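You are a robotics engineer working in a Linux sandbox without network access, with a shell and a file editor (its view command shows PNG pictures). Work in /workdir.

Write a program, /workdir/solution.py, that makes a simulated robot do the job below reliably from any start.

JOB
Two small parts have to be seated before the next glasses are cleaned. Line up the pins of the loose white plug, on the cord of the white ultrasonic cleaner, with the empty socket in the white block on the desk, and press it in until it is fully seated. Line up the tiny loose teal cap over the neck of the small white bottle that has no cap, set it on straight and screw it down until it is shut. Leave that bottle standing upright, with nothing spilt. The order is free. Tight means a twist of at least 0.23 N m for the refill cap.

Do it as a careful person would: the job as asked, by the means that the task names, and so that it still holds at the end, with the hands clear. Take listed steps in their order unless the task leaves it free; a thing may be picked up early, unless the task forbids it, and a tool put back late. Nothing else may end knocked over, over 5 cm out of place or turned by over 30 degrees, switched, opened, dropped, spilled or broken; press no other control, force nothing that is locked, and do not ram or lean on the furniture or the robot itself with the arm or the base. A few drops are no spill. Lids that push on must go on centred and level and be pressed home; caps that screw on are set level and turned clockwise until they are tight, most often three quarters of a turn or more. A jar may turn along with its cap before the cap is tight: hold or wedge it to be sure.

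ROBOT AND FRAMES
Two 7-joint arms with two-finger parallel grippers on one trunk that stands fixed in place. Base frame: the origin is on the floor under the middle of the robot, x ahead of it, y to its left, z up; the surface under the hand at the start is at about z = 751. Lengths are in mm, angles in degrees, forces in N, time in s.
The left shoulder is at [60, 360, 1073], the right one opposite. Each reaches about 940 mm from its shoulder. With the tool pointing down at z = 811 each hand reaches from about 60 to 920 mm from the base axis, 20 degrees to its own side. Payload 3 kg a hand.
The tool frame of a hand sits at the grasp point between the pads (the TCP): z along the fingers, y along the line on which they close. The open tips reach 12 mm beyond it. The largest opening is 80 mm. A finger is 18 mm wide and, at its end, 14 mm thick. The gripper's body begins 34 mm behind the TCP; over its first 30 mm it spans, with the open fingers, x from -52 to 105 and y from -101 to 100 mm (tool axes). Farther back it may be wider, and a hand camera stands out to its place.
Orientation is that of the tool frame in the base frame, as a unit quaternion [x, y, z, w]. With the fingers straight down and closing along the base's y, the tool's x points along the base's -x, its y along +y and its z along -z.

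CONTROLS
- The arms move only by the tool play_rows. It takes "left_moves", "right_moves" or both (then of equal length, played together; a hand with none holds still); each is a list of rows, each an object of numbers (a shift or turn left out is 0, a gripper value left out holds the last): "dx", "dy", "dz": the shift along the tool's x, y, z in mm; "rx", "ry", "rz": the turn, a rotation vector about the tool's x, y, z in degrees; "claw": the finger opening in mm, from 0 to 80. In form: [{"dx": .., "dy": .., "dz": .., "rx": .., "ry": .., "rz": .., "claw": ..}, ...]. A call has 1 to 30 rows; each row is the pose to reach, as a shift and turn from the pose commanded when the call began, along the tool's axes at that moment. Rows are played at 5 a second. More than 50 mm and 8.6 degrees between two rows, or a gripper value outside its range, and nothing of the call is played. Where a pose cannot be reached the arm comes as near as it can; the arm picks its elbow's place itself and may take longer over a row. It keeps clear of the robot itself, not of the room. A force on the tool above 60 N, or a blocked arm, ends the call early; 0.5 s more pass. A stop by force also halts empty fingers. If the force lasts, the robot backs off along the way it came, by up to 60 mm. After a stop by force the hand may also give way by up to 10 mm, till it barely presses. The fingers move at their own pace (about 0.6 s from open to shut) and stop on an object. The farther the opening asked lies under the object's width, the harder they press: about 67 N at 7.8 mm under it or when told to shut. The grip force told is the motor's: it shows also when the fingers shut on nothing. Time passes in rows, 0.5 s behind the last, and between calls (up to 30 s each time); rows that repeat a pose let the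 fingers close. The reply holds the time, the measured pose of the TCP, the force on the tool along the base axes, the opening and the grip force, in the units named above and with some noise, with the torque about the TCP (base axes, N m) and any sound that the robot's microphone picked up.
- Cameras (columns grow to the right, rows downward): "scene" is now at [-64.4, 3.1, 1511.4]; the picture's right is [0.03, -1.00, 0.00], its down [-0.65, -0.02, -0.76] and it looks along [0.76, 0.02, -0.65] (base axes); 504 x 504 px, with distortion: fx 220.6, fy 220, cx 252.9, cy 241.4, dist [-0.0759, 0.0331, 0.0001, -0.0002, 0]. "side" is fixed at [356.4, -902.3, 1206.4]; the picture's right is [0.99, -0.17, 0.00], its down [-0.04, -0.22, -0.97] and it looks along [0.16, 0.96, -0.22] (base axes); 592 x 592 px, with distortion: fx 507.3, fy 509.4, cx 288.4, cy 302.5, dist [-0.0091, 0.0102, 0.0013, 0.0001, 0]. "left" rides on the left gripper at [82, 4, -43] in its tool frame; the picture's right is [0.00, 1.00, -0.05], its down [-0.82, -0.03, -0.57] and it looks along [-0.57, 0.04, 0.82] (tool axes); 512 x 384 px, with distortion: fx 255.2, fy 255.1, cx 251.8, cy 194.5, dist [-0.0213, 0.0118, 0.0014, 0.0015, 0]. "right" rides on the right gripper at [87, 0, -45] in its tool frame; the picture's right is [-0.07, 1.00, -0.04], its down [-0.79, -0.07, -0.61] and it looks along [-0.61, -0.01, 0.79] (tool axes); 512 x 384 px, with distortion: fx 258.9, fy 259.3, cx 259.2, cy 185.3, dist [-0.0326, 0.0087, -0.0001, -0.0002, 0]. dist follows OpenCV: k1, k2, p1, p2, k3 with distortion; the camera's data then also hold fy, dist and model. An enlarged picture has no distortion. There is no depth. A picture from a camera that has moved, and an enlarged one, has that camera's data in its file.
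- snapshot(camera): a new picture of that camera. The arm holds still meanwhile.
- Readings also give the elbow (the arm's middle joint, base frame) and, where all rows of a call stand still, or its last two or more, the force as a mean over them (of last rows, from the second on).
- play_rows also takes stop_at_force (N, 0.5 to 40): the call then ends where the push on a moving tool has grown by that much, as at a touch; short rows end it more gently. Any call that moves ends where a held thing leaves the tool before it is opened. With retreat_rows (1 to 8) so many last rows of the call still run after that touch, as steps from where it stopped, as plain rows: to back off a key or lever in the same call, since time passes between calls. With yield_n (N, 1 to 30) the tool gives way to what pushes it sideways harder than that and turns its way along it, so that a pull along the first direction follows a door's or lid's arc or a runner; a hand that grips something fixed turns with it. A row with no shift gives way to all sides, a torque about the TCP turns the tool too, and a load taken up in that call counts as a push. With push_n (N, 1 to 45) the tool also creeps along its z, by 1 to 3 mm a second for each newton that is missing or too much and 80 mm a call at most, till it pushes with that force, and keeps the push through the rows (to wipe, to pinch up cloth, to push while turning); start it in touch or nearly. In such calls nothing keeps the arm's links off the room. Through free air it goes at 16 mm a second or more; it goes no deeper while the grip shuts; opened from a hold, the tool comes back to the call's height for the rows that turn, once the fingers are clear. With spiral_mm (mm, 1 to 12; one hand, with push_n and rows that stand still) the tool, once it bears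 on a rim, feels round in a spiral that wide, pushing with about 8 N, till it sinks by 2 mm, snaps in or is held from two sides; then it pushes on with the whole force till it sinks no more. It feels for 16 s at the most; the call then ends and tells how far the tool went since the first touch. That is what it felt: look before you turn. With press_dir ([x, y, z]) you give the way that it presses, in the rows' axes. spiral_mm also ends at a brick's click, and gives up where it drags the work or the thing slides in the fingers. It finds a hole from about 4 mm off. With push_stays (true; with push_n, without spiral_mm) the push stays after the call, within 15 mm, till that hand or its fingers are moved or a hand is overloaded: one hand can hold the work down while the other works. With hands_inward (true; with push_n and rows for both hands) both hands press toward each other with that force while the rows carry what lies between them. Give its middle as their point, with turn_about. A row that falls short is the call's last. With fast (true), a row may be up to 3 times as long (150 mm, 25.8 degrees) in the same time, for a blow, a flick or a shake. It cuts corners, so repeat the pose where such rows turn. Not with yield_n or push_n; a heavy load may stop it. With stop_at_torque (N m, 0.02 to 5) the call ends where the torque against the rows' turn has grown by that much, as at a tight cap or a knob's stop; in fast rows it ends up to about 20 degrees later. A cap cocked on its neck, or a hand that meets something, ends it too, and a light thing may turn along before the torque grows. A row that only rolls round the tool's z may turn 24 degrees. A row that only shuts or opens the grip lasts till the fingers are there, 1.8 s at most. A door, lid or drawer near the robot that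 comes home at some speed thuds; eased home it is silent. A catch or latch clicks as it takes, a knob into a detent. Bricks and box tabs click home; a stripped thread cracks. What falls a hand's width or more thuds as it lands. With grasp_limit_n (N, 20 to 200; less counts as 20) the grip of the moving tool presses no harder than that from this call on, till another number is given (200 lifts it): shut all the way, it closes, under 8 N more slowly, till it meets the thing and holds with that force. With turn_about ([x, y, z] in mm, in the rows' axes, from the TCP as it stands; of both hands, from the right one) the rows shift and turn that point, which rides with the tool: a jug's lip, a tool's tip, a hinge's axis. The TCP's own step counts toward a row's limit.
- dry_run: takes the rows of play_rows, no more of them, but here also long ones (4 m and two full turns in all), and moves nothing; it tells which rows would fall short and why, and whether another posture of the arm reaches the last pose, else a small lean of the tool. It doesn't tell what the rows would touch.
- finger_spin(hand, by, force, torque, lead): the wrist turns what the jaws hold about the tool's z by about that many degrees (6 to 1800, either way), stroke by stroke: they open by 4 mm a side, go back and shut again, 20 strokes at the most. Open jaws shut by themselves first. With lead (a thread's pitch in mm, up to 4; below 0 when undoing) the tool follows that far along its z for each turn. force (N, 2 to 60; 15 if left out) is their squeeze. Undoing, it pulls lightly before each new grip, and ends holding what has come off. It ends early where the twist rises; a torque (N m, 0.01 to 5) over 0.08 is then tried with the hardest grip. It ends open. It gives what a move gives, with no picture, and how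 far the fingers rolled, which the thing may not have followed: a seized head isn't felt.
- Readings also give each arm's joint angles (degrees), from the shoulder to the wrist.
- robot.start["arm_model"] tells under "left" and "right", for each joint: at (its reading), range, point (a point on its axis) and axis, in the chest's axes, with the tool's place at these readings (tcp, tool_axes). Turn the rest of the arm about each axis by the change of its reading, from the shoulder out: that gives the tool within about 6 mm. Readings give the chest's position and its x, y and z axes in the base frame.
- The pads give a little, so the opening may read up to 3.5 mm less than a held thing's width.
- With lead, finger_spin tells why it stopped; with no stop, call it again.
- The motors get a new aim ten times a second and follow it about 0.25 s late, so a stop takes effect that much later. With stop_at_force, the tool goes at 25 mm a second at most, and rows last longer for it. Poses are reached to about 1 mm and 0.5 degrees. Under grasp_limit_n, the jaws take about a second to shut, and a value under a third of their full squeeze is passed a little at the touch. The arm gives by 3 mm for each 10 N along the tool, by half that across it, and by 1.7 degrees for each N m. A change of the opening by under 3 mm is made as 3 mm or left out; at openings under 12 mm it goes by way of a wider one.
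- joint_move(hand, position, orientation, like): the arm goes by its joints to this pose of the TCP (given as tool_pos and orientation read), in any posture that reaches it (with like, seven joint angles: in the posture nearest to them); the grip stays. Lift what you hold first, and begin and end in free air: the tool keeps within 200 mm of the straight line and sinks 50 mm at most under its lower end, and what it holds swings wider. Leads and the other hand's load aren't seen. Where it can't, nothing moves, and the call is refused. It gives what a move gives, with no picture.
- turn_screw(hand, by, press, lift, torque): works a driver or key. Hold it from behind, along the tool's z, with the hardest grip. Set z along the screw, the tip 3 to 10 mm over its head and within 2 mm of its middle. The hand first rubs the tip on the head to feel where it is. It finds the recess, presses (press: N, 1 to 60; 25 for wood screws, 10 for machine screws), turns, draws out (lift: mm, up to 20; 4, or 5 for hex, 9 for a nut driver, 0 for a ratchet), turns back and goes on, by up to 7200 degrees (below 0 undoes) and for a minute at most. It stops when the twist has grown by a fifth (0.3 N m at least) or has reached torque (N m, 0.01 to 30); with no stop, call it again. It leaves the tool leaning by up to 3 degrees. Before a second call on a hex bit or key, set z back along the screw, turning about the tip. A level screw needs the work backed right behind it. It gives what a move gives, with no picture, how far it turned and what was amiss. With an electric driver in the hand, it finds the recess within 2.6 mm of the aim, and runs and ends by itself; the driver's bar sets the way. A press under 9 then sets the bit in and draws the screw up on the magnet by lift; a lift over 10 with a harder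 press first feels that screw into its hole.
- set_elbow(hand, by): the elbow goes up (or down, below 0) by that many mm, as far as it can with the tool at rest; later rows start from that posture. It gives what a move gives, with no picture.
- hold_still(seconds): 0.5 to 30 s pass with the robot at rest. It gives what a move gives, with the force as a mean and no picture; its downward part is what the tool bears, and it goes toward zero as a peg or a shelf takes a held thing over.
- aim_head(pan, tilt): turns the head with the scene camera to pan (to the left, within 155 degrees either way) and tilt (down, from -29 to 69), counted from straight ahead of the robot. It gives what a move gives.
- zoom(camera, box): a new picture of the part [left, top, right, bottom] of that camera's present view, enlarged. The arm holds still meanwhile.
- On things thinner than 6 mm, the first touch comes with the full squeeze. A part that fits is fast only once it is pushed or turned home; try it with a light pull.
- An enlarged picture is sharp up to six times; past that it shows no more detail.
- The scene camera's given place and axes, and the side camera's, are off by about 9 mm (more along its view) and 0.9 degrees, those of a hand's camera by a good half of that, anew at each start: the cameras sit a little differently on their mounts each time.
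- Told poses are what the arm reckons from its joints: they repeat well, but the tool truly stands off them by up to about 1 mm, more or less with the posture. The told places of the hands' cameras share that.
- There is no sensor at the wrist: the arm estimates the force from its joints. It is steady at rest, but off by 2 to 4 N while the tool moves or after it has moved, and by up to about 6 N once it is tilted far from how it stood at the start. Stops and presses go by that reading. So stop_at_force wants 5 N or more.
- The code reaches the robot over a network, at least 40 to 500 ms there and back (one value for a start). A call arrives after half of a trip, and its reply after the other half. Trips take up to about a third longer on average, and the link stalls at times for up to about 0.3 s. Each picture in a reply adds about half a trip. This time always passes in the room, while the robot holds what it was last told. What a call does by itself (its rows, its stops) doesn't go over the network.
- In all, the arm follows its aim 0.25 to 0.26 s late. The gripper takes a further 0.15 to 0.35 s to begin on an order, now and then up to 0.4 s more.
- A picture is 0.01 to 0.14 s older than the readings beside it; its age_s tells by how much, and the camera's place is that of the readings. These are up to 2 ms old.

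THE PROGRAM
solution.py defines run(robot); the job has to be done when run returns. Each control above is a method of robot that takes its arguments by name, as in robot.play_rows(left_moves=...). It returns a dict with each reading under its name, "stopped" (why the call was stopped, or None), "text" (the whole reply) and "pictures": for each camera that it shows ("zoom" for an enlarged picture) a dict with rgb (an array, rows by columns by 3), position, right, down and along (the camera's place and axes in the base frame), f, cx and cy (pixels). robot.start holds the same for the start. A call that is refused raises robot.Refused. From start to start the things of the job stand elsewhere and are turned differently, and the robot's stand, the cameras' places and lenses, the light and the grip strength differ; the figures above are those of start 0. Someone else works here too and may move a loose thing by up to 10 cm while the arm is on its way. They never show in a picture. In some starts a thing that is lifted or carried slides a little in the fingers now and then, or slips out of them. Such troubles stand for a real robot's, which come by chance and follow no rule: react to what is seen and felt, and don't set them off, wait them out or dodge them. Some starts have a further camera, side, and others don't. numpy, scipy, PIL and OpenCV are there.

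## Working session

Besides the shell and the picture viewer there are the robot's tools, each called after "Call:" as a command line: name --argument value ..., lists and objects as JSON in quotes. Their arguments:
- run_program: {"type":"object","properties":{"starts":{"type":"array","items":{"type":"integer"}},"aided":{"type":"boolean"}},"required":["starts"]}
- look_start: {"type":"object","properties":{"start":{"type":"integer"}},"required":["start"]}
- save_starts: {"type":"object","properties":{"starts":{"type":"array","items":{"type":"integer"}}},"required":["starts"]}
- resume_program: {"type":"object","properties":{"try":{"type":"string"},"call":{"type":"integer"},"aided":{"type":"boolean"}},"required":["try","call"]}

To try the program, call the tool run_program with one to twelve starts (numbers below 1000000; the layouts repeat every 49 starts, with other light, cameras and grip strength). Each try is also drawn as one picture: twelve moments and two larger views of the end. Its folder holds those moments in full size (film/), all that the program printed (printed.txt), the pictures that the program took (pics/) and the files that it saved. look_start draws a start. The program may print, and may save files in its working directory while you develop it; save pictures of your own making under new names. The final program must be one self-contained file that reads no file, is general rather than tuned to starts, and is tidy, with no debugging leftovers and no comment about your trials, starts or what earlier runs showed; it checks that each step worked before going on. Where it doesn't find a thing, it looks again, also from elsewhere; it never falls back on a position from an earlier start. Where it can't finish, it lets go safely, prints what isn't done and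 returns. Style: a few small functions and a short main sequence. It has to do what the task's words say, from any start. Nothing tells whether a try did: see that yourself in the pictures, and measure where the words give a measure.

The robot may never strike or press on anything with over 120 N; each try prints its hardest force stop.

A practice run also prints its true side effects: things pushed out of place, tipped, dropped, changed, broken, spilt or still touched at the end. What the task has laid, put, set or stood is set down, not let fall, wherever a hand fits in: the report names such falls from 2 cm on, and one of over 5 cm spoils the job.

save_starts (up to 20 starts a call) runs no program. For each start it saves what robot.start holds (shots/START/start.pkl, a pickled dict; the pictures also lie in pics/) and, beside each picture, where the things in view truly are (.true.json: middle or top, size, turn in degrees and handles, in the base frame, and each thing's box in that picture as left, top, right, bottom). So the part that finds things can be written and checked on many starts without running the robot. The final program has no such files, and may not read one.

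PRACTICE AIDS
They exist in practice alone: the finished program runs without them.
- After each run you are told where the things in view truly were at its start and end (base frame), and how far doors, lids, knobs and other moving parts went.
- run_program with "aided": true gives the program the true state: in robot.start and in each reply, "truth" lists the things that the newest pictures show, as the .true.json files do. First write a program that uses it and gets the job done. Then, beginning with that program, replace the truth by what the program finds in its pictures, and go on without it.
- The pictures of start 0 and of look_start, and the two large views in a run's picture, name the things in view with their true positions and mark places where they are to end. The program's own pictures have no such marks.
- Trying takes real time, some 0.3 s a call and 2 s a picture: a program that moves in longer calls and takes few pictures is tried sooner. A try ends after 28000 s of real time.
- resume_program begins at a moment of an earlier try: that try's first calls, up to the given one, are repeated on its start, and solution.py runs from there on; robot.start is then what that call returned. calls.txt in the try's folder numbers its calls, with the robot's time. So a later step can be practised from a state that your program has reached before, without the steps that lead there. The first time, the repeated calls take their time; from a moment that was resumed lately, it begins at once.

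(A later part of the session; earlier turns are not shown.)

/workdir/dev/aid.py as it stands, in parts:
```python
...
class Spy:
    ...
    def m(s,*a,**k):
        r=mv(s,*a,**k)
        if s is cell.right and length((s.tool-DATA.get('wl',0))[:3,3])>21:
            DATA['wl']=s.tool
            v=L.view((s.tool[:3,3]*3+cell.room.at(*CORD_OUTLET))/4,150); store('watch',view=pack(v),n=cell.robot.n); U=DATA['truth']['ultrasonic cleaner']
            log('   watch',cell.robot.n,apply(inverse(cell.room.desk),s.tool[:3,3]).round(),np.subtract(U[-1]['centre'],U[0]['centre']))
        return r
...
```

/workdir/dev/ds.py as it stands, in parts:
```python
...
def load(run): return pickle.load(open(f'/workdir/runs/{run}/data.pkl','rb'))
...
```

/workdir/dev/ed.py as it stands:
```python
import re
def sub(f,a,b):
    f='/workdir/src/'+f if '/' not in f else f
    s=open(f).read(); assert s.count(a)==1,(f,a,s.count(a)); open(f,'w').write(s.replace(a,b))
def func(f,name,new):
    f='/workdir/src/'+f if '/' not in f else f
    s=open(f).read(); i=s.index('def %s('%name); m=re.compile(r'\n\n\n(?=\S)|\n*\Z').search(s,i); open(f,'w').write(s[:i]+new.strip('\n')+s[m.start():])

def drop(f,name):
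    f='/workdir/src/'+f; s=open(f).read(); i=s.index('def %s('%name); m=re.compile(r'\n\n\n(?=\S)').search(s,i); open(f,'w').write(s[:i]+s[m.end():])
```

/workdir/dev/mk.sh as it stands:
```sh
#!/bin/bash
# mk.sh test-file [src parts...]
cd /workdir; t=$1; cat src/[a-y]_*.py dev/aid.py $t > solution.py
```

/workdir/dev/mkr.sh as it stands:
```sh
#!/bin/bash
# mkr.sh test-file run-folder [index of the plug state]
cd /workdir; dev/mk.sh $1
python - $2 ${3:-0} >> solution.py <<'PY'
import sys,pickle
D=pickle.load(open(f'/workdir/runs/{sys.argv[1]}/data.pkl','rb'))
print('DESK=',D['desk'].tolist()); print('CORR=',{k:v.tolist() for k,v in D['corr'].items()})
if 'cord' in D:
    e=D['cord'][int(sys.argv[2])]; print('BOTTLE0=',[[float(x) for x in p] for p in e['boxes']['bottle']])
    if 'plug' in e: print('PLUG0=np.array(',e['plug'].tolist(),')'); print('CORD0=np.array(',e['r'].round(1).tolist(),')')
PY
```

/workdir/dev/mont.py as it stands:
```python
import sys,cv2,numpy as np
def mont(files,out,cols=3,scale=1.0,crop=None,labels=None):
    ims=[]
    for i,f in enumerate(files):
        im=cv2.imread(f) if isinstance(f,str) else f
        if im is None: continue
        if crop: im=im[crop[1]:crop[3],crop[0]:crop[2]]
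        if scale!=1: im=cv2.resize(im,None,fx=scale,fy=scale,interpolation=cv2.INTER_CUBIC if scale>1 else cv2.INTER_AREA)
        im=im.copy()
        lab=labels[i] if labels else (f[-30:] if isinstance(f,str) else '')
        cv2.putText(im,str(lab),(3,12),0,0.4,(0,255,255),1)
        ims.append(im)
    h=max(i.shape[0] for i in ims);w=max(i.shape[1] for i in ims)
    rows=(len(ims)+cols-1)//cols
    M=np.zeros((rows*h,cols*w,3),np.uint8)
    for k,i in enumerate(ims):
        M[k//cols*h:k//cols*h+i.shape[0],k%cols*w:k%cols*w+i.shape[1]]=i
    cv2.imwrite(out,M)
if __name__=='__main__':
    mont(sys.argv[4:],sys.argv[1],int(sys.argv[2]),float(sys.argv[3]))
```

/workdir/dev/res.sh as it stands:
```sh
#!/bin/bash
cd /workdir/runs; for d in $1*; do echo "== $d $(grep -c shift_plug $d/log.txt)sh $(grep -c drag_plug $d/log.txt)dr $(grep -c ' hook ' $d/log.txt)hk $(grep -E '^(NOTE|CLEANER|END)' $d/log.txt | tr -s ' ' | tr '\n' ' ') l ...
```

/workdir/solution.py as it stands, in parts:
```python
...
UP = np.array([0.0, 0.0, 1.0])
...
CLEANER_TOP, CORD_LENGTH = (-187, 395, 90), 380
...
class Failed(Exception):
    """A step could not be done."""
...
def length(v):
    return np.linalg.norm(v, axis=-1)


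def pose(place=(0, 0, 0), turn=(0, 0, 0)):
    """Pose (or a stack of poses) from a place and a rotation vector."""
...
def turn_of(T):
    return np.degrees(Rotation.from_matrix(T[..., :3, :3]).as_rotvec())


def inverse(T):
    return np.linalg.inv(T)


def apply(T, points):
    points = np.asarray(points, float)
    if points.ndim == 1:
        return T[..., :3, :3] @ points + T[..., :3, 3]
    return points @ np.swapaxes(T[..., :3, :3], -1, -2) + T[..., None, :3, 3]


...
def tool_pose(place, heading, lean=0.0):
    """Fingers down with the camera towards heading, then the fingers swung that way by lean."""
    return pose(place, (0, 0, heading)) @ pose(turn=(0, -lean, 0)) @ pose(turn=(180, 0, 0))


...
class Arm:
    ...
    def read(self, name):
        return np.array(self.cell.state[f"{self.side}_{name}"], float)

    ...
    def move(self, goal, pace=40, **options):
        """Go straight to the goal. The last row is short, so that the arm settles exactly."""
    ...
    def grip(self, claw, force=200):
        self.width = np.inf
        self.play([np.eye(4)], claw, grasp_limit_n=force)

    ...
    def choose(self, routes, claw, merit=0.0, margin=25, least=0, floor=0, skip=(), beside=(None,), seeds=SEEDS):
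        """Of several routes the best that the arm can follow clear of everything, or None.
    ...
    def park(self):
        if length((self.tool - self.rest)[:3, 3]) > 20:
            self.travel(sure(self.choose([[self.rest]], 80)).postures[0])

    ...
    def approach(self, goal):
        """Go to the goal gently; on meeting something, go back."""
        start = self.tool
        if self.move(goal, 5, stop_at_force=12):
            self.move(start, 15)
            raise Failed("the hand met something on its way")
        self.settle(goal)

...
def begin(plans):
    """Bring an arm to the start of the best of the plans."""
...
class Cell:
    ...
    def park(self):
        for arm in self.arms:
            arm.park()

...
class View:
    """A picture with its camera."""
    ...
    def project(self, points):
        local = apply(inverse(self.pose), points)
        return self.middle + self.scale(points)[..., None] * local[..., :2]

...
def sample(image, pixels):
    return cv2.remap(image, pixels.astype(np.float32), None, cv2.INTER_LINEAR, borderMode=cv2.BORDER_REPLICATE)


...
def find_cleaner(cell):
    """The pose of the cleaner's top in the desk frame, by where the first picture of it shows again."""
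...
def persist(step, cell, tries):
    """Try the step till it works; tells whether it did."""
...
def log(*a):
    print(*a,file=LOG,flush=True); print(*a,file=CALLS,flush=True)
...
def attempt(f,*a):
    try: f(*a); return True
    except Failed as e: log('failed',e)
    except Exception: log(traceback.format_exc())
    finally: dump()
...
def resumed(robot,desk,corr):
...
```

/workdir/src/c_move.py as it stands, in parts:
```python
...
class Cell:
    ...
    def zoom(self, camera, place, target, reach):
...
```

Call:
run_program --starts '[5405,557,6506,12011]' --aided true

```text
start 5405: the program ran to its end; ended at 847 s after 575 calls; force stops 0; side effects: none; picture: runs/098_start5405/film.png
truly, at the start (base frame, mm): ultrasonic cleaner plug middle [869.0, -14.0, 772.0], turned -107.0 degrees; socket middle [929.0, -207.0, 829.0], turned -95.0 degrees; refill bottle middle [444.0, 164.0, 801.0], turned 152.0 degrees; cleaner start button middle [710.0, 147.0, 833.0], slid to -0.0 (shut 0.0, open 2.0); cleaner lid middle [776.0, 202.0, 842.0], turned to -0.0 degrees (shut 0.0, open 98.0); ultrasonic cleaner middle [765.0, 203.0, 792.0], turned -95.0 degrees; refill cap middle [556.0, -66.0, 757.0], turned -127.0 degrees; keyboard middle [949.0, 117.0, 1039.0], turned -93.0 degrees
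truly, at the end (base frame, mm): ultrasonic cleaner plug middle [916.0, -206.0, 829.0], turned -95.0 degrees; socket middle [929.0, -207.0, 829.0], turned -95.0 degrees; refill bottle middle [444.0, 166.0, 801.0], turned 151.0 degrees; measuring jug middle [544.0, 618.0, 822.0], turned -56.0 degrees
truly, parts that move: cleaner start button slides from 0 (shut) to 2 (open) mm: -0 at the start, -0 to -0 on the way, -0 at the end; cleaner lid turns from 0 (shut) to 98 (open) degrees: -0 at the start, -0 to -0 on the way, -0 at the end; reading glasses left temple turns from 84 (shut) to 0 (open) degrees: 0 at the start, 0 to 0 on the way, 0 at the end; reading glasses right temple turns from 88 (shut) to 0 (open) degrees: 0 at the start, 0 to 0 on the way, 0 at the end; top pedestal drawer slides from 0 (shut) to 455 (open) mm: 0 at the start, 0 to 0 on the way, 0 at the end; computer power button slides from 0 (shut) to 2 (open) mm: -0 at the start, -0 to -0 on the way, -0 at the end; middle pedestal drawer slides from 0 (shut) to 455 (open) mm: 0 at the start, 0 to 0 on the way, 0 at the end
plug_in, try 1: the fingers missed what they should take

start 557: the program ran to its end; ended at 1142 s after 691 calls; force stops 0; side effects: none; picture: runs/098_start557/film.png
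truly, at the start (base frame, mm): ultrasonic cleaner plug middle [631.0, 26.0, 763.0], turned -35.0 degrees; socket middle [796.0, -62.0, 822.0], turned -87.0 degrees; refill bottle middle [342.0, 104.0, 794.0], turned -75.0 degrees; keyboard middle [779.0, 270.0, 1032.0], turned -81.0 degrees; cleaner lid middle [587.0, 322.0, 836.0], turned to -0.0 degrees (shut 0.0, open 98.0); monitor power button middle [861.0, 443.0, 1117.0], slid to -0.0 (shut 0.0, open 2.0); cleaner start button middle [529.0, 258.0, 826.0], slid to -0.0 (shut 0.0, open 2.0); ultrasonic cleaner middle [576.0, 321.0, 785.0], turned -87.0 degrees
truly, at the end (base frame, mm): ultrasonic cleaner plug middle [782.0, -63.0, 822.0], turned -87.0 degrees; socket middle [796.0, -62.0, 822.0], turned -87.0 degrees; refill bottle middle [342.0, 108.0, 794.0], turned -76.0 degrees; refill cap middle [508.0, 623.0, 843.0], turned -91.0 degrees; empty refill bottle middle [508.0, 623.0, 796.0], turned -91.0 degrees
truly, parts that move: cleaner lid turns from 0 (shut) to 98 (open) degrees: -0 at the start, -0 to -0 on the way, -0 at the end; monitor power button slides from 0 (shut) to 2 (open) mm: -0 at the start, -0 to -0 on the way, -0 at the end; cleaner start button slides from 0 (shut) to 2 (open) mm: -0 at the start, -0 to -0 on the way, -0 at the end; reading glasses left temple turns from 84 (shut) to 0 (open) degrees: 0 at the start, 0 to 0 on the way, 0 at the end; desk lamp switch slides from 0 (shut) to 2 (open) mm: -0 at the start, -0 to -0 on the way, -0 at the end; reading glasses right temple turns from 88 (shut) to 0 (open) degrees: 0 at the start, 0 to 0 on the way, 0 at the end; top pedestal drawer slides from 0 (shut) to 455 (open) mm: 0 at the start, 0 to 0 on the way, 0 at the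 end; monitor screen turns from 0 (shut) to 15 (open) degrees: -0 at the start, -0 to -0 on the way, -0 at the end
restore_cleaner, try 1: the cleaner does not slide back
restore_cleaner, try 2: the cleaner does not slide back
Not done: the cleaner is not back in its place.

start 6506: the program ran to its end; ended at 827 s after 580 calls; force stops 0; side effects: none; picture: runs/098_start6506/film.png
truly, at the start (base frame, mm): ultrasonic cleaner plug middle [584.0, 14.0, 764.0], turned 65.0 degrees; socket middle [783.0, -135.0, 823.0], turned -93.0 degrees; refill bottle middle [387.0, 156.0, 795.0], turned -125.0 degrees; cleaner start button middle [551.0, 211.0, 827.0], slid to -0.0 (shut 0.0, open 2.0); keyboard middle [791.0, 190.0, 1032.0], turned -91.0 degrees; cleaner lid middle [615.0, 268.0, 836.0], turned to -0.0 degrees (shut 0.0, open 98.0); refill cap middle [402.0, 3.0, 750.0], turned -138.0 degrees; ultrasonic cleaner cord middle [616.0, 24.0, 753.0]; ultrasonic cleaner middle [604.0, 268.0, 785.0], turned -93.0 degrees
truly, at the end (base frame, mm): ultrasonic cleaner plug middle [770.0, -135.0, 823.0], turned -93.0 degrees; socket middle [783.0, -135.0, 823.0], turned -93.0 degrees; refill bottle middle [389.0, 157.0, 795.0], turned -131.0 degrees; refill cap middle [565.0, 564.0, 844.0], turned -138.0 degrees; measuring jug middle [416.0, 662.0, 815.0], turned -93.0 degrees
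truly, parts that move: cleaner start button slides from 0 (shut) to 2 (open) mm: -0 at the start, -0 to -0 on the way, -0 at the end; cleaner lid turns from 0 (shut) to 98 (open) degrees: -0 at the start, -0 to -0 on the way, -0 at the end; reading glasses left temple turns from 84 (shut) to 0 (open) degrees: 0 at the start, 0 to 0 on the way, 0 at the end; desk lamp switch slides from 0 (shut) to 2 (open) mm: -0 at the start, -0 to -0 on the way, -0 at the end; reading glasses right temple turns from 88 (shut) to 0 (open) degrees: 0 at the start, 0 to 0 on the way, 0 at the end; computer power button slides from 0 (shut) to 2 (open) mm: -0 at the start, -0 to -0 on the way, -0 at the end; top pedestal drawer slides from 0 (shut) to 455 (open) mm: 0 at the start, 0 to 0 on the way, 0 at the end; middle pedestal drawer slides from 0 (shut) to 455 (open) mm: 0 at the start, 0 to 0 on the way, 0 at the end
plug_in, try 1: the plug is not in the socket

start 12011: the program ran to its end; ended at 892 s after 486 calls; force stops 0; side effects: none; picture: runs/098_start12011/film.png
truly, at the start (base frame, mm): ultrasonic cleaner plug middle [668.0, 11.0, 765.0], turned 48.0 degrees; socket middle [799.0, -203.0, 824.0], turned -96.0 degrees; refill bottle middle [325.0, 201.0, 796.0], turned 124.0 degrees; keyboard middle [829.0, 131.0, 1033.0], turned -94.0 degrees; cleaner lid middle [655.0, 209.0, 837.0], turned to -0.0 degrees (shut 0.0, open 98.0); cleaner start button middle [587.0, 156.0, 828.0], slid to -0.0 (shut 0.0, open 2.0); ultrasonic cleaner middle [644.0, 210.0, 786.0], turned -96.0 degrees; refill cap middle [615.0, 504.0, 845.0], turned -115.0 degrees; refill cap middle [445.0, -44.0, 751.0], turned -155.0 degrees
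truly, at the end (base frame, mm): ultrasonic cleaner plug middle [785.0, -202.0, 824.0], turned -96.0 degrees; socket middle [799.0, -203.0, 824.0], turned -96.0 degrees; refill bottle middle [333.0, 194.0, 796.0], turned 124.0 degrees; refill cap middle [615.0, 504.0, 845.0], turned -115.0 degrees; measuring jug middle [480.0, 615.0, 816.0], turned -96.0 degrees
truly, parts that move: cleaner lid turns from 0 (shut) to 98 (open) degrees: -0 at the start, -0 to -0 on the way, -0 at the end; cleaner start button slides from 0 (shut) to 2 (open) mm: -0 at the start, -0 to -0 on the way, -0 at the end; reading glasses left temple turns from 84 (shut) to 0 (open) degrees: 0 at the start, 0 to 0 on the way, 0 at the end; desk lamp switch slides from 0 (shut) to 2 (open) mm: -0 at the start, -0 to -0 on the way, -0 at the end; reading glasses right temple turns from 88 (shut) to 0 (open) degrees: 0 at the start, 0 to 0 on the way, 0 at the end; computer power button slides from 0 (shut) to 2 (open) mm: -0 at the start, -0 to -0 on the way, -0 at the end; top pedestal drawer slides from 0 (shut) to 455 (open) mm: 0 at the start, 0 to 0 on the way, 0 at the end; middle pedestal drawer slides from 0 (shut) to 455 (open) mm: 0 at the start, 0 to 0 on the way, 0 at the end
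plug_in, try 1: the plug has turned in the fingers
```

```bash
cd /workdir && dev/res.sh 098; grep -H "_cleaner" runs/098*/log.txt | cut -c1-170
```

```text
== 098_start12011 0sh 0dr 1hk NOTE CAP [ 0. 0. 47.] PLUG [-14. 1. 0.] CLEANER moved [0. 0. 0.] END 885.0  leant: thud:0
TROUBLE plug_in the plug has turned in the fingers 
== 098_start5405 1sh 1dr 1hk NOTE CAP [ 0. 0. 48.] PLUG [-13. 1. 0.] CLEANER moved [0. 0. 0.] END 843.2  leant: thud:0
TROUBLE plug_in the fingers missed what they should take 
== 098_start557 1sh 0dr 1hk NOTE CAP [ 0. 0. 48.] PLUG [-14. -1. 0.] CLEANER moved [ 54. -20. 0.] END 1137.3  leant: thud:0
TROUBLE restore_cleaner the cleaner does not slide back 
TROUBLE restore_cleaner the cleaner does not slide back 
== 098_start6506 1sh 0dr 2hk NOTE CAP [ 0. 0. 47.] PLUG [-13. 0. 0.] CLEANER moved [0. 0. 0.] END 823.8  leant: thud:0
TROUBLE plug_in the plug is not in the socket 
runs/098_start12011/log.txt:#63 find_cleaner [-187.  395.   90.] z[0. 0. 1.] h180 score 1.00 true [0. 0. 0.] 0.0 
runs/098_start12011/log.txt:#152 find_cleaner [-187.  395.   90.] z[0. 0. 1.] h180 score 1.00 true [0. 0. 0.] 0.0 
runs/098_start12011/log.txt:#229 find_cleaner [-187.  395.   90.] z[0. 0. 1.] h180 score 1.00 true [0. 0. 0.] 0.0 
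runs/098_start12011/log.txt:#267 find_cleaner [-187.  395.   90.] z[0. 0. 1.] h180 score 1.00 true [0. 0. 0.] 0.0 
runs/098_start5405/log.txt:#63 find_cleaner [-187.  395.   90.] z[0. 0. 1.] h180 score 1.00 true [0. 0. 0.] 0.0 
runs/098_start5405/log.txt:#127 find_cleaner [-187.  395.   90.] z[0. 0. 1.] h180 score 1.00 true [0. 0. 0.] 0.0 
runs/098_start5405/log.txt:#203 find_cleaner [-187.  395.   90.] z[0. 0. 1.] h180 score 1.00 true [0. 0. 0.] 0.0 
runs/098_start5405/log.txt:#347 find_cleaner [-187.  395.   90.] z[0. 0. 1.] h180 score 1.00 true [0. 0. 0.] 0.0 
runs/098_start5405/log.txt:#383 find_cleaner [-187.  395.   90.] z[0. 0. 1.] h180 score 1.00 true [0. 0. 0.] 0.0 
runs/098_start557/log.txt:#64 find_cleaner [-187.  395.   90.] z[0. 0. 1.] h180 score 1.00 true [0. 0. 0.] 0.0 
runs/098_start557/log.txt:#136 find_cleaner [-186.3  370.9   90. ] z[0. 0. 1.] h177 score 0.98 true [  3. -25.   0.] -4.0 
runs/098_start557/log.txt:#278 find_cleaner [-179.7  342.5   90. ] z[0. 0. 1.] h177 score 0.98 true [ 11. -52.   0.] -4.0 
runs/098_start557/log.txt:#317 find_cleaner [-179.7  342.5   90. ] z[0. 0. 1.] h177 score 0.98 true [ 11. -52.   0.] -4.0 
runs/098_start557/log.txt:#330 push_cleaner  score 0.98 true [ 40. -27.   0.] 0.0 
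runs/098_start557/log.txt:#336 find_cleaner [-149.  367.   90.] z[0. 0. 1.] h180 score 0.98 true [ 40. -27.   0.] 0.0 
runs/098_start557/log.txt:#350 push_cleaner  score 0.98 true [ 52. -22.   0.] -1.0 
runs/098_start557/log.txt:#356 find_cleaner [-136.2  370.3   90. ] z[0. 0. 1.] h177 score 0.98 true [ 52. -22.   0.] -1.0 
runs/098_start557/log.txt:#370 push_cleaner  score 0.98 true [ 61. -18.   0.] -3.0 
runs/098_start557/log.txt:TROUBLE restore_cleaner the cleaner does not slide back 
runs/098_start557/log.txt:#375 find_cleaner [-126.   373.8   90. ] z[0. 0. 1.] h177 score 0.98 true [ 61. -18.   0.] -3.0 
runs/098_start557/log.txt:#389 push_cleaner  score 0.98 true [ 56. -20.   0.] -8.0 
runs/098_start557/log.txt:#395 find_cleaner [-132.2  370.1   90. ] z[0. 0. 1.] h171 score 0.97 true [ 56. -20.   0.] -8.0 
runs/098_start557/log.txt:#409 push_cleaner  score 0.97 true [ 55. -21.   0.] -9.0 
runs/098_start557/log.txt:#415 find_cleaner [-131.9  372.1   90. ] z[0. 0. 1.] h171 score 0.98 true [ 55. -21.   0.] -9.0 
runs/098_start557/log.txt:#429 push_cleaner  score 0.98 true [ 54. -20.   0.] -10.0 
runs/098_start557/log.txt:TROUBLE restore_cleaner the cleaner does not slide back 
runs/098_start6506/log.txt:#67 find_cleaner [-187.  395.   90.] z[0. 0. 1.] h180 score 1.00 true [0. 0. 0.] 0.0 
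runs/098_start6506/log.txt:#146 find_cleaner [-187.  395.   90.] z[0. 0. 1.] h180 score 1.00 true [0. 0. 0.] 0.0 
runs/098_start6506/log.txt:#185 find_cleaner [-187.  395.   90.] z[0. 0. 1.] h180 score 1.00 true [0. 0. 0.] 0.0 
runs/098_start6506/log.txt:#262 find_cleaner [-187.  395.   90.] z[0. 0. 1.] h180 score 1.00 true [0. 0. 0.] 0.0 
runs/098_start6506/log.txt:#339 find_cleaner [-187.  395.   90.] z[0. 0. 1.] h180 score 1.00 true [0. 0. 0.] 0.0 
runs/098_start6506/log.txt:#377 find_cleaner [-187.  395.   90.] z[0. 0. 1.] h180 score 1.00 true [0. 0. 0.] 0.0 
```

```bash
cd /workdir && sed -n '/^#317 find_cleaner/,/^#330 push/p' runs/098_start557/long.txt | cut -c1-190; grep -v "  press" runs/098_start557/log.txt | head -40 | cut -c1-170; echo; grep -B12 -m1 "press with" runs/098_start6506/log.txt | cut -c1-200;  grep -A2 -m1 "press with" runs/098_start6506/log.txt | cut -c1-200; python - <<'E'
import sys,glob,json,cv2,numpy as np
sys.path[:0]=['/workdir/dev']
from mont import mont
d='/workdir/runs/098_start557'
z=sorted(glob.glob(d+'/pics/*zoom.png'),key=lambda f:int(f.split('/')[-1].split('_')[0]))
A=[];L=[]
for f in z:
    j=json.load(open(f[:-4]+'.json'))
    if j['position'][2]>1400 and j['position'][0]<50 and 700<j['f']<1500: A.append(cv2.imread(f)); L.append(f[-12:-9]+' f%d'%j['f'])
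print(L); k=[2,4,5,6,7,len(A)-1]; mont([A[i] for i in k],'/tmp/m.png',3,1,labels=[L[i] for i in k])
E
```

```text
#317 find_cleaner [-179.7  342.5   90. ] z[0. 0. 1.] h177 score 0.98 true [ 11. -52.   0.] -4.0 
   #318 joint l 525.8 [372.1, 352.9, 1218.0] F [-1.2, 0.8, -1.3] Tz 0.02 0.01 gap 80.1 0.0 [ 14. -38.  -6. 130.  -8.  98. -19.]  
   #319 joint l 527.3 [433.4, 244.8, 1176.3] F [-0.6, 0.6, -0.5] Tz 0.15 -0.17 gap 80.1 0.1 [ 24. -21.   5. 126. -24.  93. -26.]  
   #320 joint l 529.0 [485.2, 143.0, 1078.3] F [0.8, 1.0, -1.0] Tz 0.39 -0.09 gap 80.1 0.1 [ 29.   2.  12. 118. -35.  90. -32.]  
   #321 joint l 530.7 [519.0, 89.1, 955.0] F [-0.8, 2.2, -1.0] Tz 0.26 -0.01 gap 80.1 0.0 [ 41.  26.   4. 104. -39.  91. -35.]  
   #322 joint l 532.2 [587.9, 100.6, 848.5] F [-0.5, 2.2, -0.8] Tz 0.27 0.04 gap 80.1 0.0 [ 38.  46.   1.  88. -40.  89. -34.]  
   #323 play_ l 533.6 [588.2, 100.5, 848.2] F [0.2, 1.9, -0.2] Tz 0.32 0.04 gap 49.9 0.1 [ 38.  46.   1.  88. -40.  89. -34.]  
   #324 play_ l 537.4 [586.9, 140.2, 793.5] F [0.5, 1.3, 0.0] Tz 0.42 -0.02 gap 49.9 0.2 [ 36.  48.  -0.  93. -42.  82. -31.] {'stop_at_force': 12} 
   #325 play_ l 538.4 [587.0, 140.0, 793.8] F [0.5, 2.0, -0.6] Tz 0.35 0.01 gap 49.9 0.1 [ 36.  48.  -0.  94. -42.  81. -31.]  
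   #326 play_ l 539.7 [587.8, 140.2, 792.8] F [-0.2, 1.2, -1.1] Tz 0.23 0.0 gap 49.9 0.1 [ 36.  48.  -0.  93. -42.  81. -31.]  
   #327 play_ l 541.1 [587.3, 140.2, 793.6] F [-1.0, 1.6, -1.7] Tz 0.14 0.0 gap 49.9 0.0 [ 36.  48.  -0.  93. -42.  82. -31.]  
   #328 play_ l 544.5 [584.4, 195.1, 794.0] F [0.1, -2.5, -0.8] Tz 0.22 0.01 gap 49.9 0.1 [ 33.  44.  -2. 101. -43.  77. -30.] {'stop_at_force': 20} 
   #329 play_ l 546.5 [586.2, 152.7, 847.8] F [-0.7, 1.8, -1.9] Tz 0.17 0.01 gap 49.9 0.0 [ 35.  41.  -0.  96. -40.  85. -33.]  
   #330 play_ l 548.0 [586.3, 152.7, 848.0] F [-0.8, 1.6, -2.0] Tz 0.16 0.01 gap 80.1 0.1 [ 35.  41.  -0.  96. -40.  85. -33.]  
#330 push_cleaner  score 0.98 true [ 40. -27.   0.] 0.0 
#59 survey  socket [796.5 -61.3 821.5] yaw -86.8 [-0.8 -0.8  7.4  0.2 -0.3 -0.2] [ 5.7 -0.5 -9.9  0.6  0.3  0. ] [ -1.9  -2.  -12.1  -0.7   0.1  -0.2] n=11 (6s)
#61 measure Fit(1.00 [340.6 103.2 741.5] z[0. 0. 1.] h180) bottle scene 
#62 find_bottle [340.57 103.16 741.48] | False  
#63 socket_is_empty True  
#64 find_cleaner [-187.  395.   90.] z[0. 0. 1.] h180 score 1.00 true [0. 0. 0.] 0.0 
#77 spot_plug [624.87  14.05 769.3 ]  
#93 spot_plug [627.17  18.48 769.44]  
#93 fit_plug Fit(0.91 [628.   22.2 771. ] z[-0.29 -0.39  0.87] h144) share 0.91 n4 sc 113 
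#93 find_plug [628.   22.2 771. ] z[-0.29 -0.39  0.87] h144 | arr(120, 3)  (12s)
#98 plan_plugging  NONE 
#98 plan_handing Plan(-2.12 h) [514.   73.2 984.2] z[-0.12 -0.99  0.  ] h-97 {END l32 r-12 h0.0 a0 w119} hold 2.6 (12s)
#98 plan_shifting Plan(0.46 right [ 46.  27. -13. 130. -16.  -9. -88.] [571.   30.7 847.5] z[ 0.38 -0.18 -0.91] h-86) {END l32 r-12 h0.0 a0 w-50} 
  confirm plug 0.85 [ 0.41  0.42 -0.99] [-0.81 -0.    0.13]
  confirm plug 0.76 [ 0.72  0.95 -1.34] [-1.18  2.16  0.17]
#130 shift_plug   
#136 find_cleaner [-186.3  370.9   90. ] z[0. 0. 1.] h177 score 0.98 true [  3. -25.   0.] -4.0 
#149 spot_plug [609.96 -18.37 771.6 ]  
#165 spot_plug [610.85 -16.52 774.92]  
#165 fit_plug Fit(0.92 [614.4  -8.7 770.5] z[-0.32 -0.4   0.86] h142) share 0.92 n4 sc 123 
#165 find_plug [614.4  -8.7 770.5] z[-0.32 -0.4   0.86] h142 | arr(120, 3)  (13s)
#170 plan_plugging  NONE 
#170 plan_handing Plan(-2.61 h) [514.   73.2 984.2] z[-0.12 -0.99  0.  ] h-97 {END l33 r-12 h0.0 a0 w122} hold 2.6 (10s)
  confirm plug 0.96 [-0.22  0.27 -0.47] [-0.28  4.   -0.57]
  confirm plug 0.94 [-0.02  0.36 -0.87] [-0.09  1.66 -0.41]
  aloft 0.82 [  0.75   0.68 -12.29] [ 1.02 14.09  0.43] (array([-0.35, -1.69,  0.04]), 76, 76)
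  aloft 0.79 [ -0.01   0.98 -11.95] [ 1.64 14.98  1.1 ] (array([ 0.29, -1.38,  0.82]), 76, 75)
#221 take_pins  gap 22.6 
  aloft 0.85 [-0.25  0.01  0.43] [ 0.73 -0.29 -0.89] (array([ 0.48, -0.93, -0.13]), 76, 76)
  aloft 0.91 [ 0.04 -0.33 -0.  ] [ 0.18 -0.22  0.02] (array([ 0.17, -0.92, -0.13]), 76, 76)
  confirm plug 0.94 [ 1.04  0.65 -0.44] [-0.81  0.58 -0.37]
  confirm plug 0.9 [ 3.03  1.75 -1.14] [-2.75  0.56 -1.79]
  in hand 0.97 [-0.1   3.23  1.08] [-2.64 -0.75 -0.69]
  enter 4.0 [[  44.   53.  -24.   88. -139.   22.  -11.]] (array([52.3]), array([47.99]))
  near 449.6 [741.8, -64.5, 820.8] F [-3.3, 1.3, -1.0] gap 35.9 ([755.0, -64.0, 821.0], -87.0, 92) ([796.0, -62.0, 822.0], -87.0, 90)
  touch 6.8 453.2 [762.0, -63.6, 821.6] F [-2.0, -0.2, -1.5] gap 35.9 ([775.0, -63.0, 822.0], -87.0, 92)
  in 6.8 454.2 [762.0, -63.6, 821.7] F [-9.4, -2.5, 0.8] gap 35.9 ([775.0, -63.0, 822.0], -87.0, 92)
#271 insert_plug   
#271 hand_over   
#278 find_cleaner [-179.7  342.5   90. ] z[0. 0. 1.] h177 score 0.98 true [ 11. -52.   0.] -4.0 
  touch 12.5 487.6 [736.1, -64.5, 822.8] F [-0.4, -0.2, -0.1] gap 0.0 ([775.0, -63.0, 823.0], -87.0, 89)

#99 plan_plugging Plan(2.24 right [ 29.  28.  13. 114. -45.  38. -80.] [ 744.2 -134.   828.3] z[ 0.64 -0.03 -0.77] h177) {side l22 r-0 h0.0 a0 w-158} 
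  confirm plug 0.96 [0.04 0.07 1.51] [-0.89  0.08 -0.22]
  confirm plug 0.93 [ 0.06 -0.2   1.79] [-0.37  0.61 -0.01]
  in hand 0.94 [-0.14  0.56 -0.02] [-8.47  0.04  0.29]
  enter 4.0 [[ 55.  57. -42. 109. -10. -18.  55.]] (array([51.31]), array([31.13]))
  near 182.0 [727.7, -133.5, 827.5] F [-3.7, 2.9, -1.6] gap 36.0 ([742.0, -134.0, 824.0], -93.0, 98) ([783.0, -135.0, 823.0], -93.0, 90)
  touch 17.9 184.3 [736.6, -133.7, 827.1] F [-4.3, 2.5, -2.5] gap 36.0 ([751.0, -134.0, 824.0], -92.0, 98)
   #137 play_ r 188.4 [741.8, -133.3, 824.6] F [-6.5, 3.1, -1.4] Tz 0.11 -0.32 gap 36.0 54.1 [ 55.  56. -41. 110.  -8. -17.  52.] {'push_n': 15, 'spiral_mm': 5} ['the right tool went since the first t
  spiral 12.8 188.4 [741.8, -133.3, 824.6] F [-6.5, 3.1, -1.4] gap 36.0 ([756.0, -134.0, 821.0], -93.0, 96)
  in 12.7 190.2 [741.9, -133.4, 824.8] F [-6.2, 2.5, -1.6] gap 36.0 ([756.0, -134.0, 821.0], -93.0, 96)
#140 insert_plug   
#146 find_cleaner [-187.  395.   90.] z[0. 0. 1.] h180 score 1.00 true [0. 0. 0.] 0.0 
  press with left [ 676.3 -130.8  824. ] z[ 1.   -0.05 -0.09] h-3
  press with left [ 676.3 -130.8  824. ] z[ 1.   -0.05 -0.09] h-3
  touch 12.9 224.5 [721.4, -132.4, 823.4] F [-4.0, -1.0, -1.8] gap 0.0 ([743.0, 6.0, 764.0], 0.0, 28)
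  press 11.2 225.3 [723.0, -132.8, 824.0] F [-3.5, -0.1, -2.0] gap 0.0 ([743.0, 6.0, 764.0], 0.0, 28)
['006 f1096', '079 f817', '080 f1059', '163 f817', '164 f1059', '319 f817', '360 f817', '380 f817', '401 f817', '421 f817', '442 f817', '463 f817']
```

View /tmp/m.png

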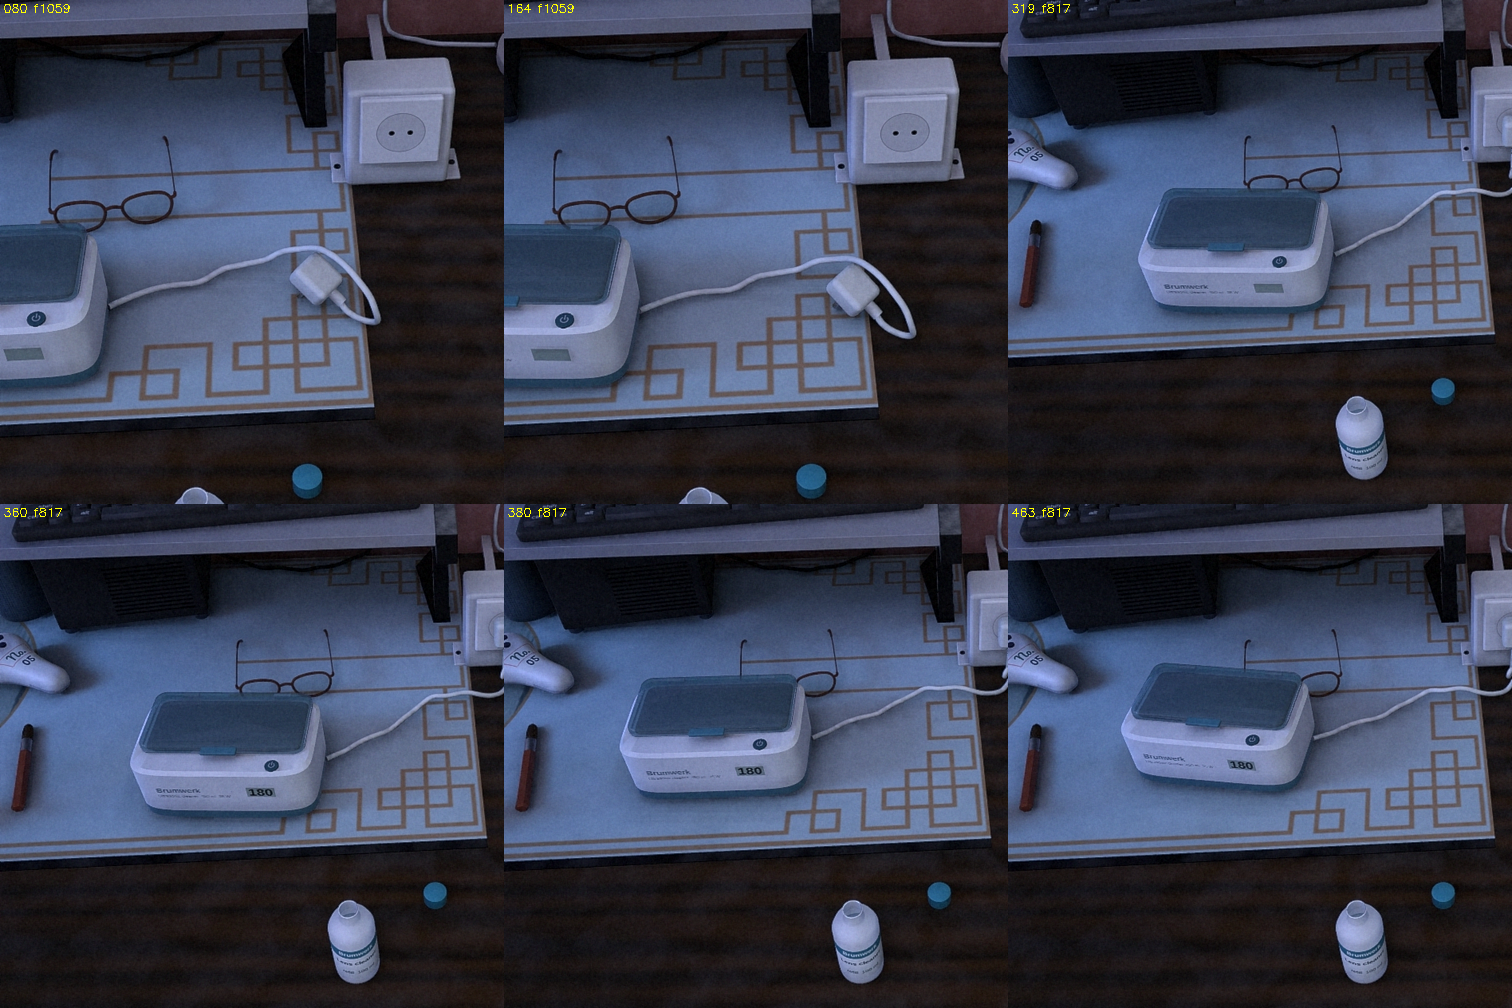

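```bash
cd /workdir && python - <<'E'
exec(open('dev/ed.py').read())
func('i_plugging.py','push_cleaner','''
def push_cleaner(cell, top):
    """Slide the cleaner back with the spread fingertips against its end; not all the way, as the cord may be taut."""
    routes, home = [], pose(CLEANER_TOP)
    stops = (top, (0, -160, 10)), (top, (0, -120, -45)), (home, (0, -135, -45)), (home, (0, -180, 10))
    for lean in (55, 65, 75):
        routes.append([cell.room.desk @ frame @ tool_pose(tips, 90, lean) @ pose(-12 * UP) for frame, tips in stops])
    _, arm, route, _ = begin([arm.choose(routes, 50, skip=["cleaner", "cord"]) for arm in cell.arms])
    arm.grip(50)
    arm.approach(route[1])
    arm.move(route[2], 5, stop_at_force=12)
    arm.move(arm.tool @ inverse(route[2]) @ route[3], 15)
    arm.grip(80)
''')
func('i_plugging.py','restore_cleaner','''
def restore_cleaner(cell):
    """See that the cleaner stands about where it stood, as its cord may have drawn it along."""
    def displaced(top):
        return length(top[:3, 3] - CLEANER_TOP) > 47 or length(turn_of(top)) > 26

    if displaced(top := find_cleaner(cell)):
        push_cleaner(cell, top)
        if displaced(find_cleaner(cell)):
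            raise Failed("the cleaner did not slide back")
''')
E
tail -c 300 src/i_plugging.py | cat -A | tail -5
cat > dev/t19.py <<'E'
def run(robot):
    cell=resumed(robot,DESK,CORR); cell.room.boxes['bottle']=BOTTLE0; cell.cleaner_at_first=np.float32(TEMPLATE)
    cell.room.boxes["cord"] = [(-165, 110, 0), (-60, 290, 90)]
    def go():
        persist(restore_cleaner,cell,2); cell.park()
    attempt(go); log('END')
E
cat > dev/tpl.py <<'E'
import sys,json,cv2,pickle,glob,numpy as np
sys.path[:0]=['/workdir']
import good_097 as S
d='/workdir/runs/'+sys.argv[1]; D=pickle.load(open(d+'/data.pkl','rb'))
fs=sorted(glob.glob(d+'/pics/*.png')); i=max(k for k,f in enumerate(fs) if 'scene' in f); f=fs[i+5]
j=json.load(open(f[:-4]+'.json')); j['rgb']=cv2.imread(f)[...,::-1]; v=S.View(j,D['corr']['scene']); print('#',f,j['f'])
g=np.dstack(np.mgrid[-64:64:2,-104:104:2,:1])
print('TEMPLATE=',S.sample(v.rgb,v.project(S.apply(D['desk']@S.pose((-187,395,90)),g))).round().astype(int).tolist())
E
dev/mkr.sh dev/t19.py 098_start557; python dev/tpl.py 098_start557 >> solution.py; grep "^# /work" solution.py
```

```text
        push_cleaner(cell, top)$
        if displaced(find_cleaner(cell)):$
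            raise Failed("the cleaner did not slide back")$
$
$
# /workdir/runs/098_start557/pics/079_zoom.png 817.7
```

Call:
resume_program --try "098_start557" --call 317 --aided true

```text
start 557: the program ran to its end; ended at 598 s after 47 calls; force stops 0; side effects: none; picture: runs/099_start557/film.png
truly, at the start (base frame, mm): ultrasonic cleaner plug middle [631.0, 26.0, 763.0], turned -35.0 degrees; socket middle [796.0, -62.0, 822.0], turned -87.0 degrees; refill bottle middle [342.0, 104.0, 794.0], turned -75.0 degrees; keyboard middle [779.0, 270.0, 1032.0], turned -81.0 degrees; cleaner lid middle [587.0, 322.0, 836.0], turned to -0.0 degrees (shut 0.0, open 98.0); monitor power button middle [861.0, 443.0, 1117.0], slid to -0.0 (shut 0.0, open 2.0); cleaner start button middle [529.0, 258.0, 826.0], slid to -0.0 (shut 0.0, open 2.0); ultrasonic cleaner middle [576.0, 321.0, 785.0], turned -87.0 degrees
truly, at the end (base frame, mm): ultrasonic cleaner plug middle [782.0, -63.0, 822.0], turned -87.0 degrees; socket middle [796.0, -62.0, 822.0], turned -87.0 degrees; refill bottle middle [342.0, 104.0, 794.0], turned -75.0 degrees; refill cap middle [508.0, 623.0, 843.0], turned -91.0 degrees; empty refill bottle middle [508.0, 623.0, 796.0], turned -91.0 degrees
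truly, parts that move: cleaner lid turns from 0 (shut) to 98 (open) degrees: -0 at the start, -0 to -0 on the way, -0 at the end; monitor power button slides from 0 (shut) to 2 (open) mm: -0 at the start, -0 to -0 on the way, -0 at the end; cleaner start button slides from 0 (shut) to 2 (open) mm: -0 at the start, -0 to -0 on the way, -0 at the end; reading glasses left temple turns from 84 (shut) to 0 (open) degrees: 0 at the start, 0 to 0 on the way, 0 at the end; desk lamp switch slides from 0 (shut) to 2 (open) mm: -0 at the start, -0 to -0 on the way, -0 at the end; reading glasses right temple turns from 88 (shut) to 0 (open) degrees: 0 at the start, 0 to 0 on the way, 0 at the end; top pedestal drawer slides from 0 (shut) to 455 (open) mm: 0 at the start, 0 to 0 on the way, 0 at the end
restore_cleaner, try 1: the cleaner did not slide back
restore_cleaner, try 2: the cleaner did not slide back
```

```bash
cd /workdir && cat runs/099*/log.txt | cut -c1-170; dev/mkr.sh dev/t19.py 098_start5405; python dev/tpl.py 098_start5405 >> solution.py; grep "^# /work" solution.py
```

```text
#1 find_cleaner [-179.7  342.5   90. ] z[0. 0. 1.] h177 score 0.98 true None None 
#15 push_cleaner  score 0.98 true [17. 11.  0.] 4.0 
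#21 find_cleaner [-161.  353.   90.] z[0. 0. 1.] h180 score 0.98 true [17. 11.  0.] 4.0 
TROUBLE restore_cleaner the cleaner did not slide back 
#22 find_cleaner [-161.  353.   90.] z[0. 0. 1.] h180 score 0.98 true [17. 11.  0.] 4.0 
#37 push_cleaner  score 0.98 true [27. 16.  0.] 4.0 
#44 find_cleaner [-151.  357.   90.] z[0. 0. 1.] h180 score 0.99 true [27. 16.  0.] 4.0 
TROUBLE restore_cleaner the cleaner did not slide back 
END
# /workdir/runs/098_start5405/pics/076_zoom.png 929.5
```

Call:
resume_program --try "097_start5405" --call 684 --aided true

```text
start 5405: the program ran to its end; ended at 1065 s after 27 calls; force stops 0; side effects: none; picture: runs/100_start5405/film.png
truly, at the start (base frame, mm): ultrasonic cleaner plug middle [869.0, -14.0, 772.0], turned -107.0 degrees; socket middle [929.0, -207.0, 829.0], turned -95.0 degrees; refill bottle middle [444.0, 164.0, 801.0], turned 152.0 degrees; cleaner start button middle [710.0, 147.0, 833.0], slid to -0.0 (shut 0.0, open 2.0); cleaner lid middle [776.0, 202.0, 842.0], turned to -0.0 degrees (shut 0.0, open 98.0); ultrasonic cleaner middle [765.0, 203.0, 792.0], turned -95.0 degrees; refill cap middle [556.0, -66.0, 757.0], turned -127.0 degrees; keyboard middle [949.0, 117.0, 1039.0], turned -93.0 degrees
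truly, at the end (base frame, mm): ultrasonic cleaner plug middle [916.0, -206.0, 829.0], turned -95.0 degrees; socket middle [929.0, -207.0, 829.0], turned -95.0 degrees; refill bottle middle [446.0, 168.0, 801.0], turned 150.0 degrees; measuring jug middle [544.0, 618.0, 822.0], turned -56.0 degrees
truly, parts that move: cleaner start button slides from 0 (shut) to 2 (open) mm: -0 at the start, -0 to -0 on the way, -0 at the end; cleaner lid turns from 0 (shut) to 98 (open) degrees: -0 at the start, -0 to -0 on the way, -0 at the end; reading glasses left temple turns from 84 (shut) to 0 (open) degrees: 0 at the start, 0 to 0 on the way, 0 at the end; reading glasses right temple turns from 88 (shut) to 0 (open) degrees: 0 at the start, 0 to 0 on the way, -0 at the end; computer power button slides from 0 (shut) to 2 (open) mm: -0 at the start, -0 to -0 on the way, -0 at the end; top pedestal drawer slides from 0 (shut) to 455 (open) mm: 0 at the start, 0 to 0 on the way, 0 at the end; middle pedestal drawer slides from 0 (shut) to 455 (open) mm: 0 at the start, 0 to 0 on the way, 0 at the end
restore_cleaner, try 1: the cleaner did not slide back
restore_cleaner, try 2: no arm can get there
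```

```bash
cd /workdir && cat runs/100*/long.txt | cut -c1-170
```

```text
   #1 zoom scene
#1 find_cleaner [-161.  279.   90.] z[0. 0. 1.] h180 score 0.97 true None None 
   #2 joint r 1030.6 [452.7, -380.6, 1214.6] F [0.0, 2.0, -0.2] Tz 0.05 -0.22 gap 70.2 0.1 [ -4. -34.  -4. 133.  11.  75.  10.]  
   #3 joint r 1032.0 [544.3, -295.3, 1207.1] F [0.8, -0.5, 0.2] Tz 0.07 -0.06 gap 70.2 0.1 [ -3. -22.   4. 126.  22.  64.  36.]  
   #4 joint r 1033.3 [607.5, -249.2, 1112.3] F [-0.7, 0.7, 0.0] Tz 0.07 -0.02 gap 70.2 0.2 [ -2.  -5.   8. 122.  30.  56.  55.]  
   #5 joint r 1034.6 [619.1, -216.4, 983.2] F [-1.1, -0.4, 1.1] Tz 0.05 -0.21 gap 70.2 0.1 [-13.  12.  20. 120.  39.  53.  66.]  
   #6 joint r 1036.0 [685.2, -137.7, 894.4] F [0.0, 0.2, -1.0] Tz 0.05 -0.11 gap 70.2 0.1 [-12.  36.  25. 104.  46.  48.  68.]  
   #7 joint r 1037.4 [766.2, -83.8, 855.4] F [-2.2, 0.7, -0.4] Tz 0.07 -0.13 gap 70.2 0.1 [-8. 55. 29. 84. 47. 43. 66.]  
   #8 play_ r 1038.6 [766.9, -84.2, 856.2] F [-0.6, 0.6, -0.6] Tz 0.08 0.02 gap 50.2 0.0 [-8. 54. 29. 84. 47. 43. 66.]  
   #9 play_ r 1042.2 [769.7, -43.4, 800.7] F [-1.3, 0.1, -1.7] Tz 0.07 -0.26 gap 50.2 0.1 [-3. 64. 29. 76. 47. 40. 66.] {'stop_at_force': 12} 
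   #10 play_ r 1043.0 [770.9, -44.4, 800.6] F [-1.0, 0.6, -1.2] Tz 0.07 -0.23 gap 50.2 0.2 [-3. 63. 29. 76. 47. 39. 66.]  
   #11 play_ r 1044.2 [770.1, -44.0, 800.8] F [-1.0, 1.1, 0.3] Tz 0.07 -0.19 gap 50.2 0.1 [-4. 64. 29. 76. 47. 40. 66.]  
   #12 play_ r 1045.4 [770.4, -43.4, 801.1] F [-0.4, 0.1, -0.5] Tz 0.04 -0.2 gap 50.2 0.0 [-3. 64. 29. 76. 47. 39. 66.]  
   #13 play_ r 1046.6 [771.0, -44.3, 801.1] F [-1.4, -1.1, -0.6] Tz 0.04 -0.16 gap 50.2 0.1 [-3. 64. 29. 76. 47. 40. 66.]  
   #14 play_ r 1051.8 [751.8, 59.1, 800.7] F [0.3, -2.2, 0.0] Tz 0.04 0.03 gap 50.2 0.3 [ 6. 67. 29. 70. 47. 34. 71.] {'stop_at_force': 12} 
   #15 play_ r 1054.3 [748.4, 14.8, 855.5] F [-1.0, -1.3, -0.5] Tz 0.05 -0.05 gap 50.2 0.0 [ 0. 57. 30. 81. 49. 36. 70.]  
   #16 play_ r 1055.5 [749.3, 14.7, 855.5] F [-0.8, 0.2, -0.2] Tz 0.04 -0.03 gap 80.0 0.1 [ 0. 57. 30. 81. 49. 36. 70.]  
#16 push_cleaner  score 0.97 true [57. 67.  0.] 0.0 
   #17 joint r 1057.4 [688.0, -7.7, 929.7] F [1.0, -1.0, -2.7] Tz 0.01 0.03 gap 80.0 0.2 [ 1. 37. 28. 98. 28. 36. 56.]  
   #18 joint r 1058.7 [663.4, -85.9, 1019.5] F [-0.4, 0.3, 0.9] Tz -0.06 -0.11 gap 80.0 0.0 [ -2.  18.  25. 110.  20.  41.  37.]  
   #19 joint r 1060.0 [628.4, -196.4, 1082.3] F [0.1, 0.3, -0.3] Tz -0.1 -0.07 gap 80.0 0.1 [ -9.   3.  22. 117.  18.  53.  22.]  
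   #20 joint r 1061.1 [563.8, -309.7, 1118.5] F [0.9, 0.7, -0.5] Tz -0.13 0.07 gap 80.0 0.1 [-14.  -9.  15. 122.  13.  68.  10.]  
   #21 joint r 1062.2 [472.9, -410.3, 1152.8] F [0.8, 0.1, 0.9] Tz 0.02 -0.11 gap 80.0 0.0 [-18. -22.   8. 128.   6.  81.  -0.]  
   #22 joint r 1064.2 [401.1, -479.2, 1199.8] F [0.9, 1.6, -0.7] Tz 0.02 -0.06 gap 80.0 0.0 [-10. -36.  -7. 134.  -4.  82. -15.]  
   #23 zoom scene
#23 find_cleaner [-109.  349.   90.] z[0. 0. 1.] h180 score 0.98 true [57. 67.  0.] 0.0 
TROUBLE restore_cleaner the cleaner did not slide back 
   #24 zoom scene
#24 find_cleaner [-109.  349.   90.] z[0. 0. 1.] h180 score 0.98 true [57. 67.  0.] 0.0 
#24 push_cleaner FAILED no arm can get there
TROUBLE restore_cleaner no arm can get there 
END
```

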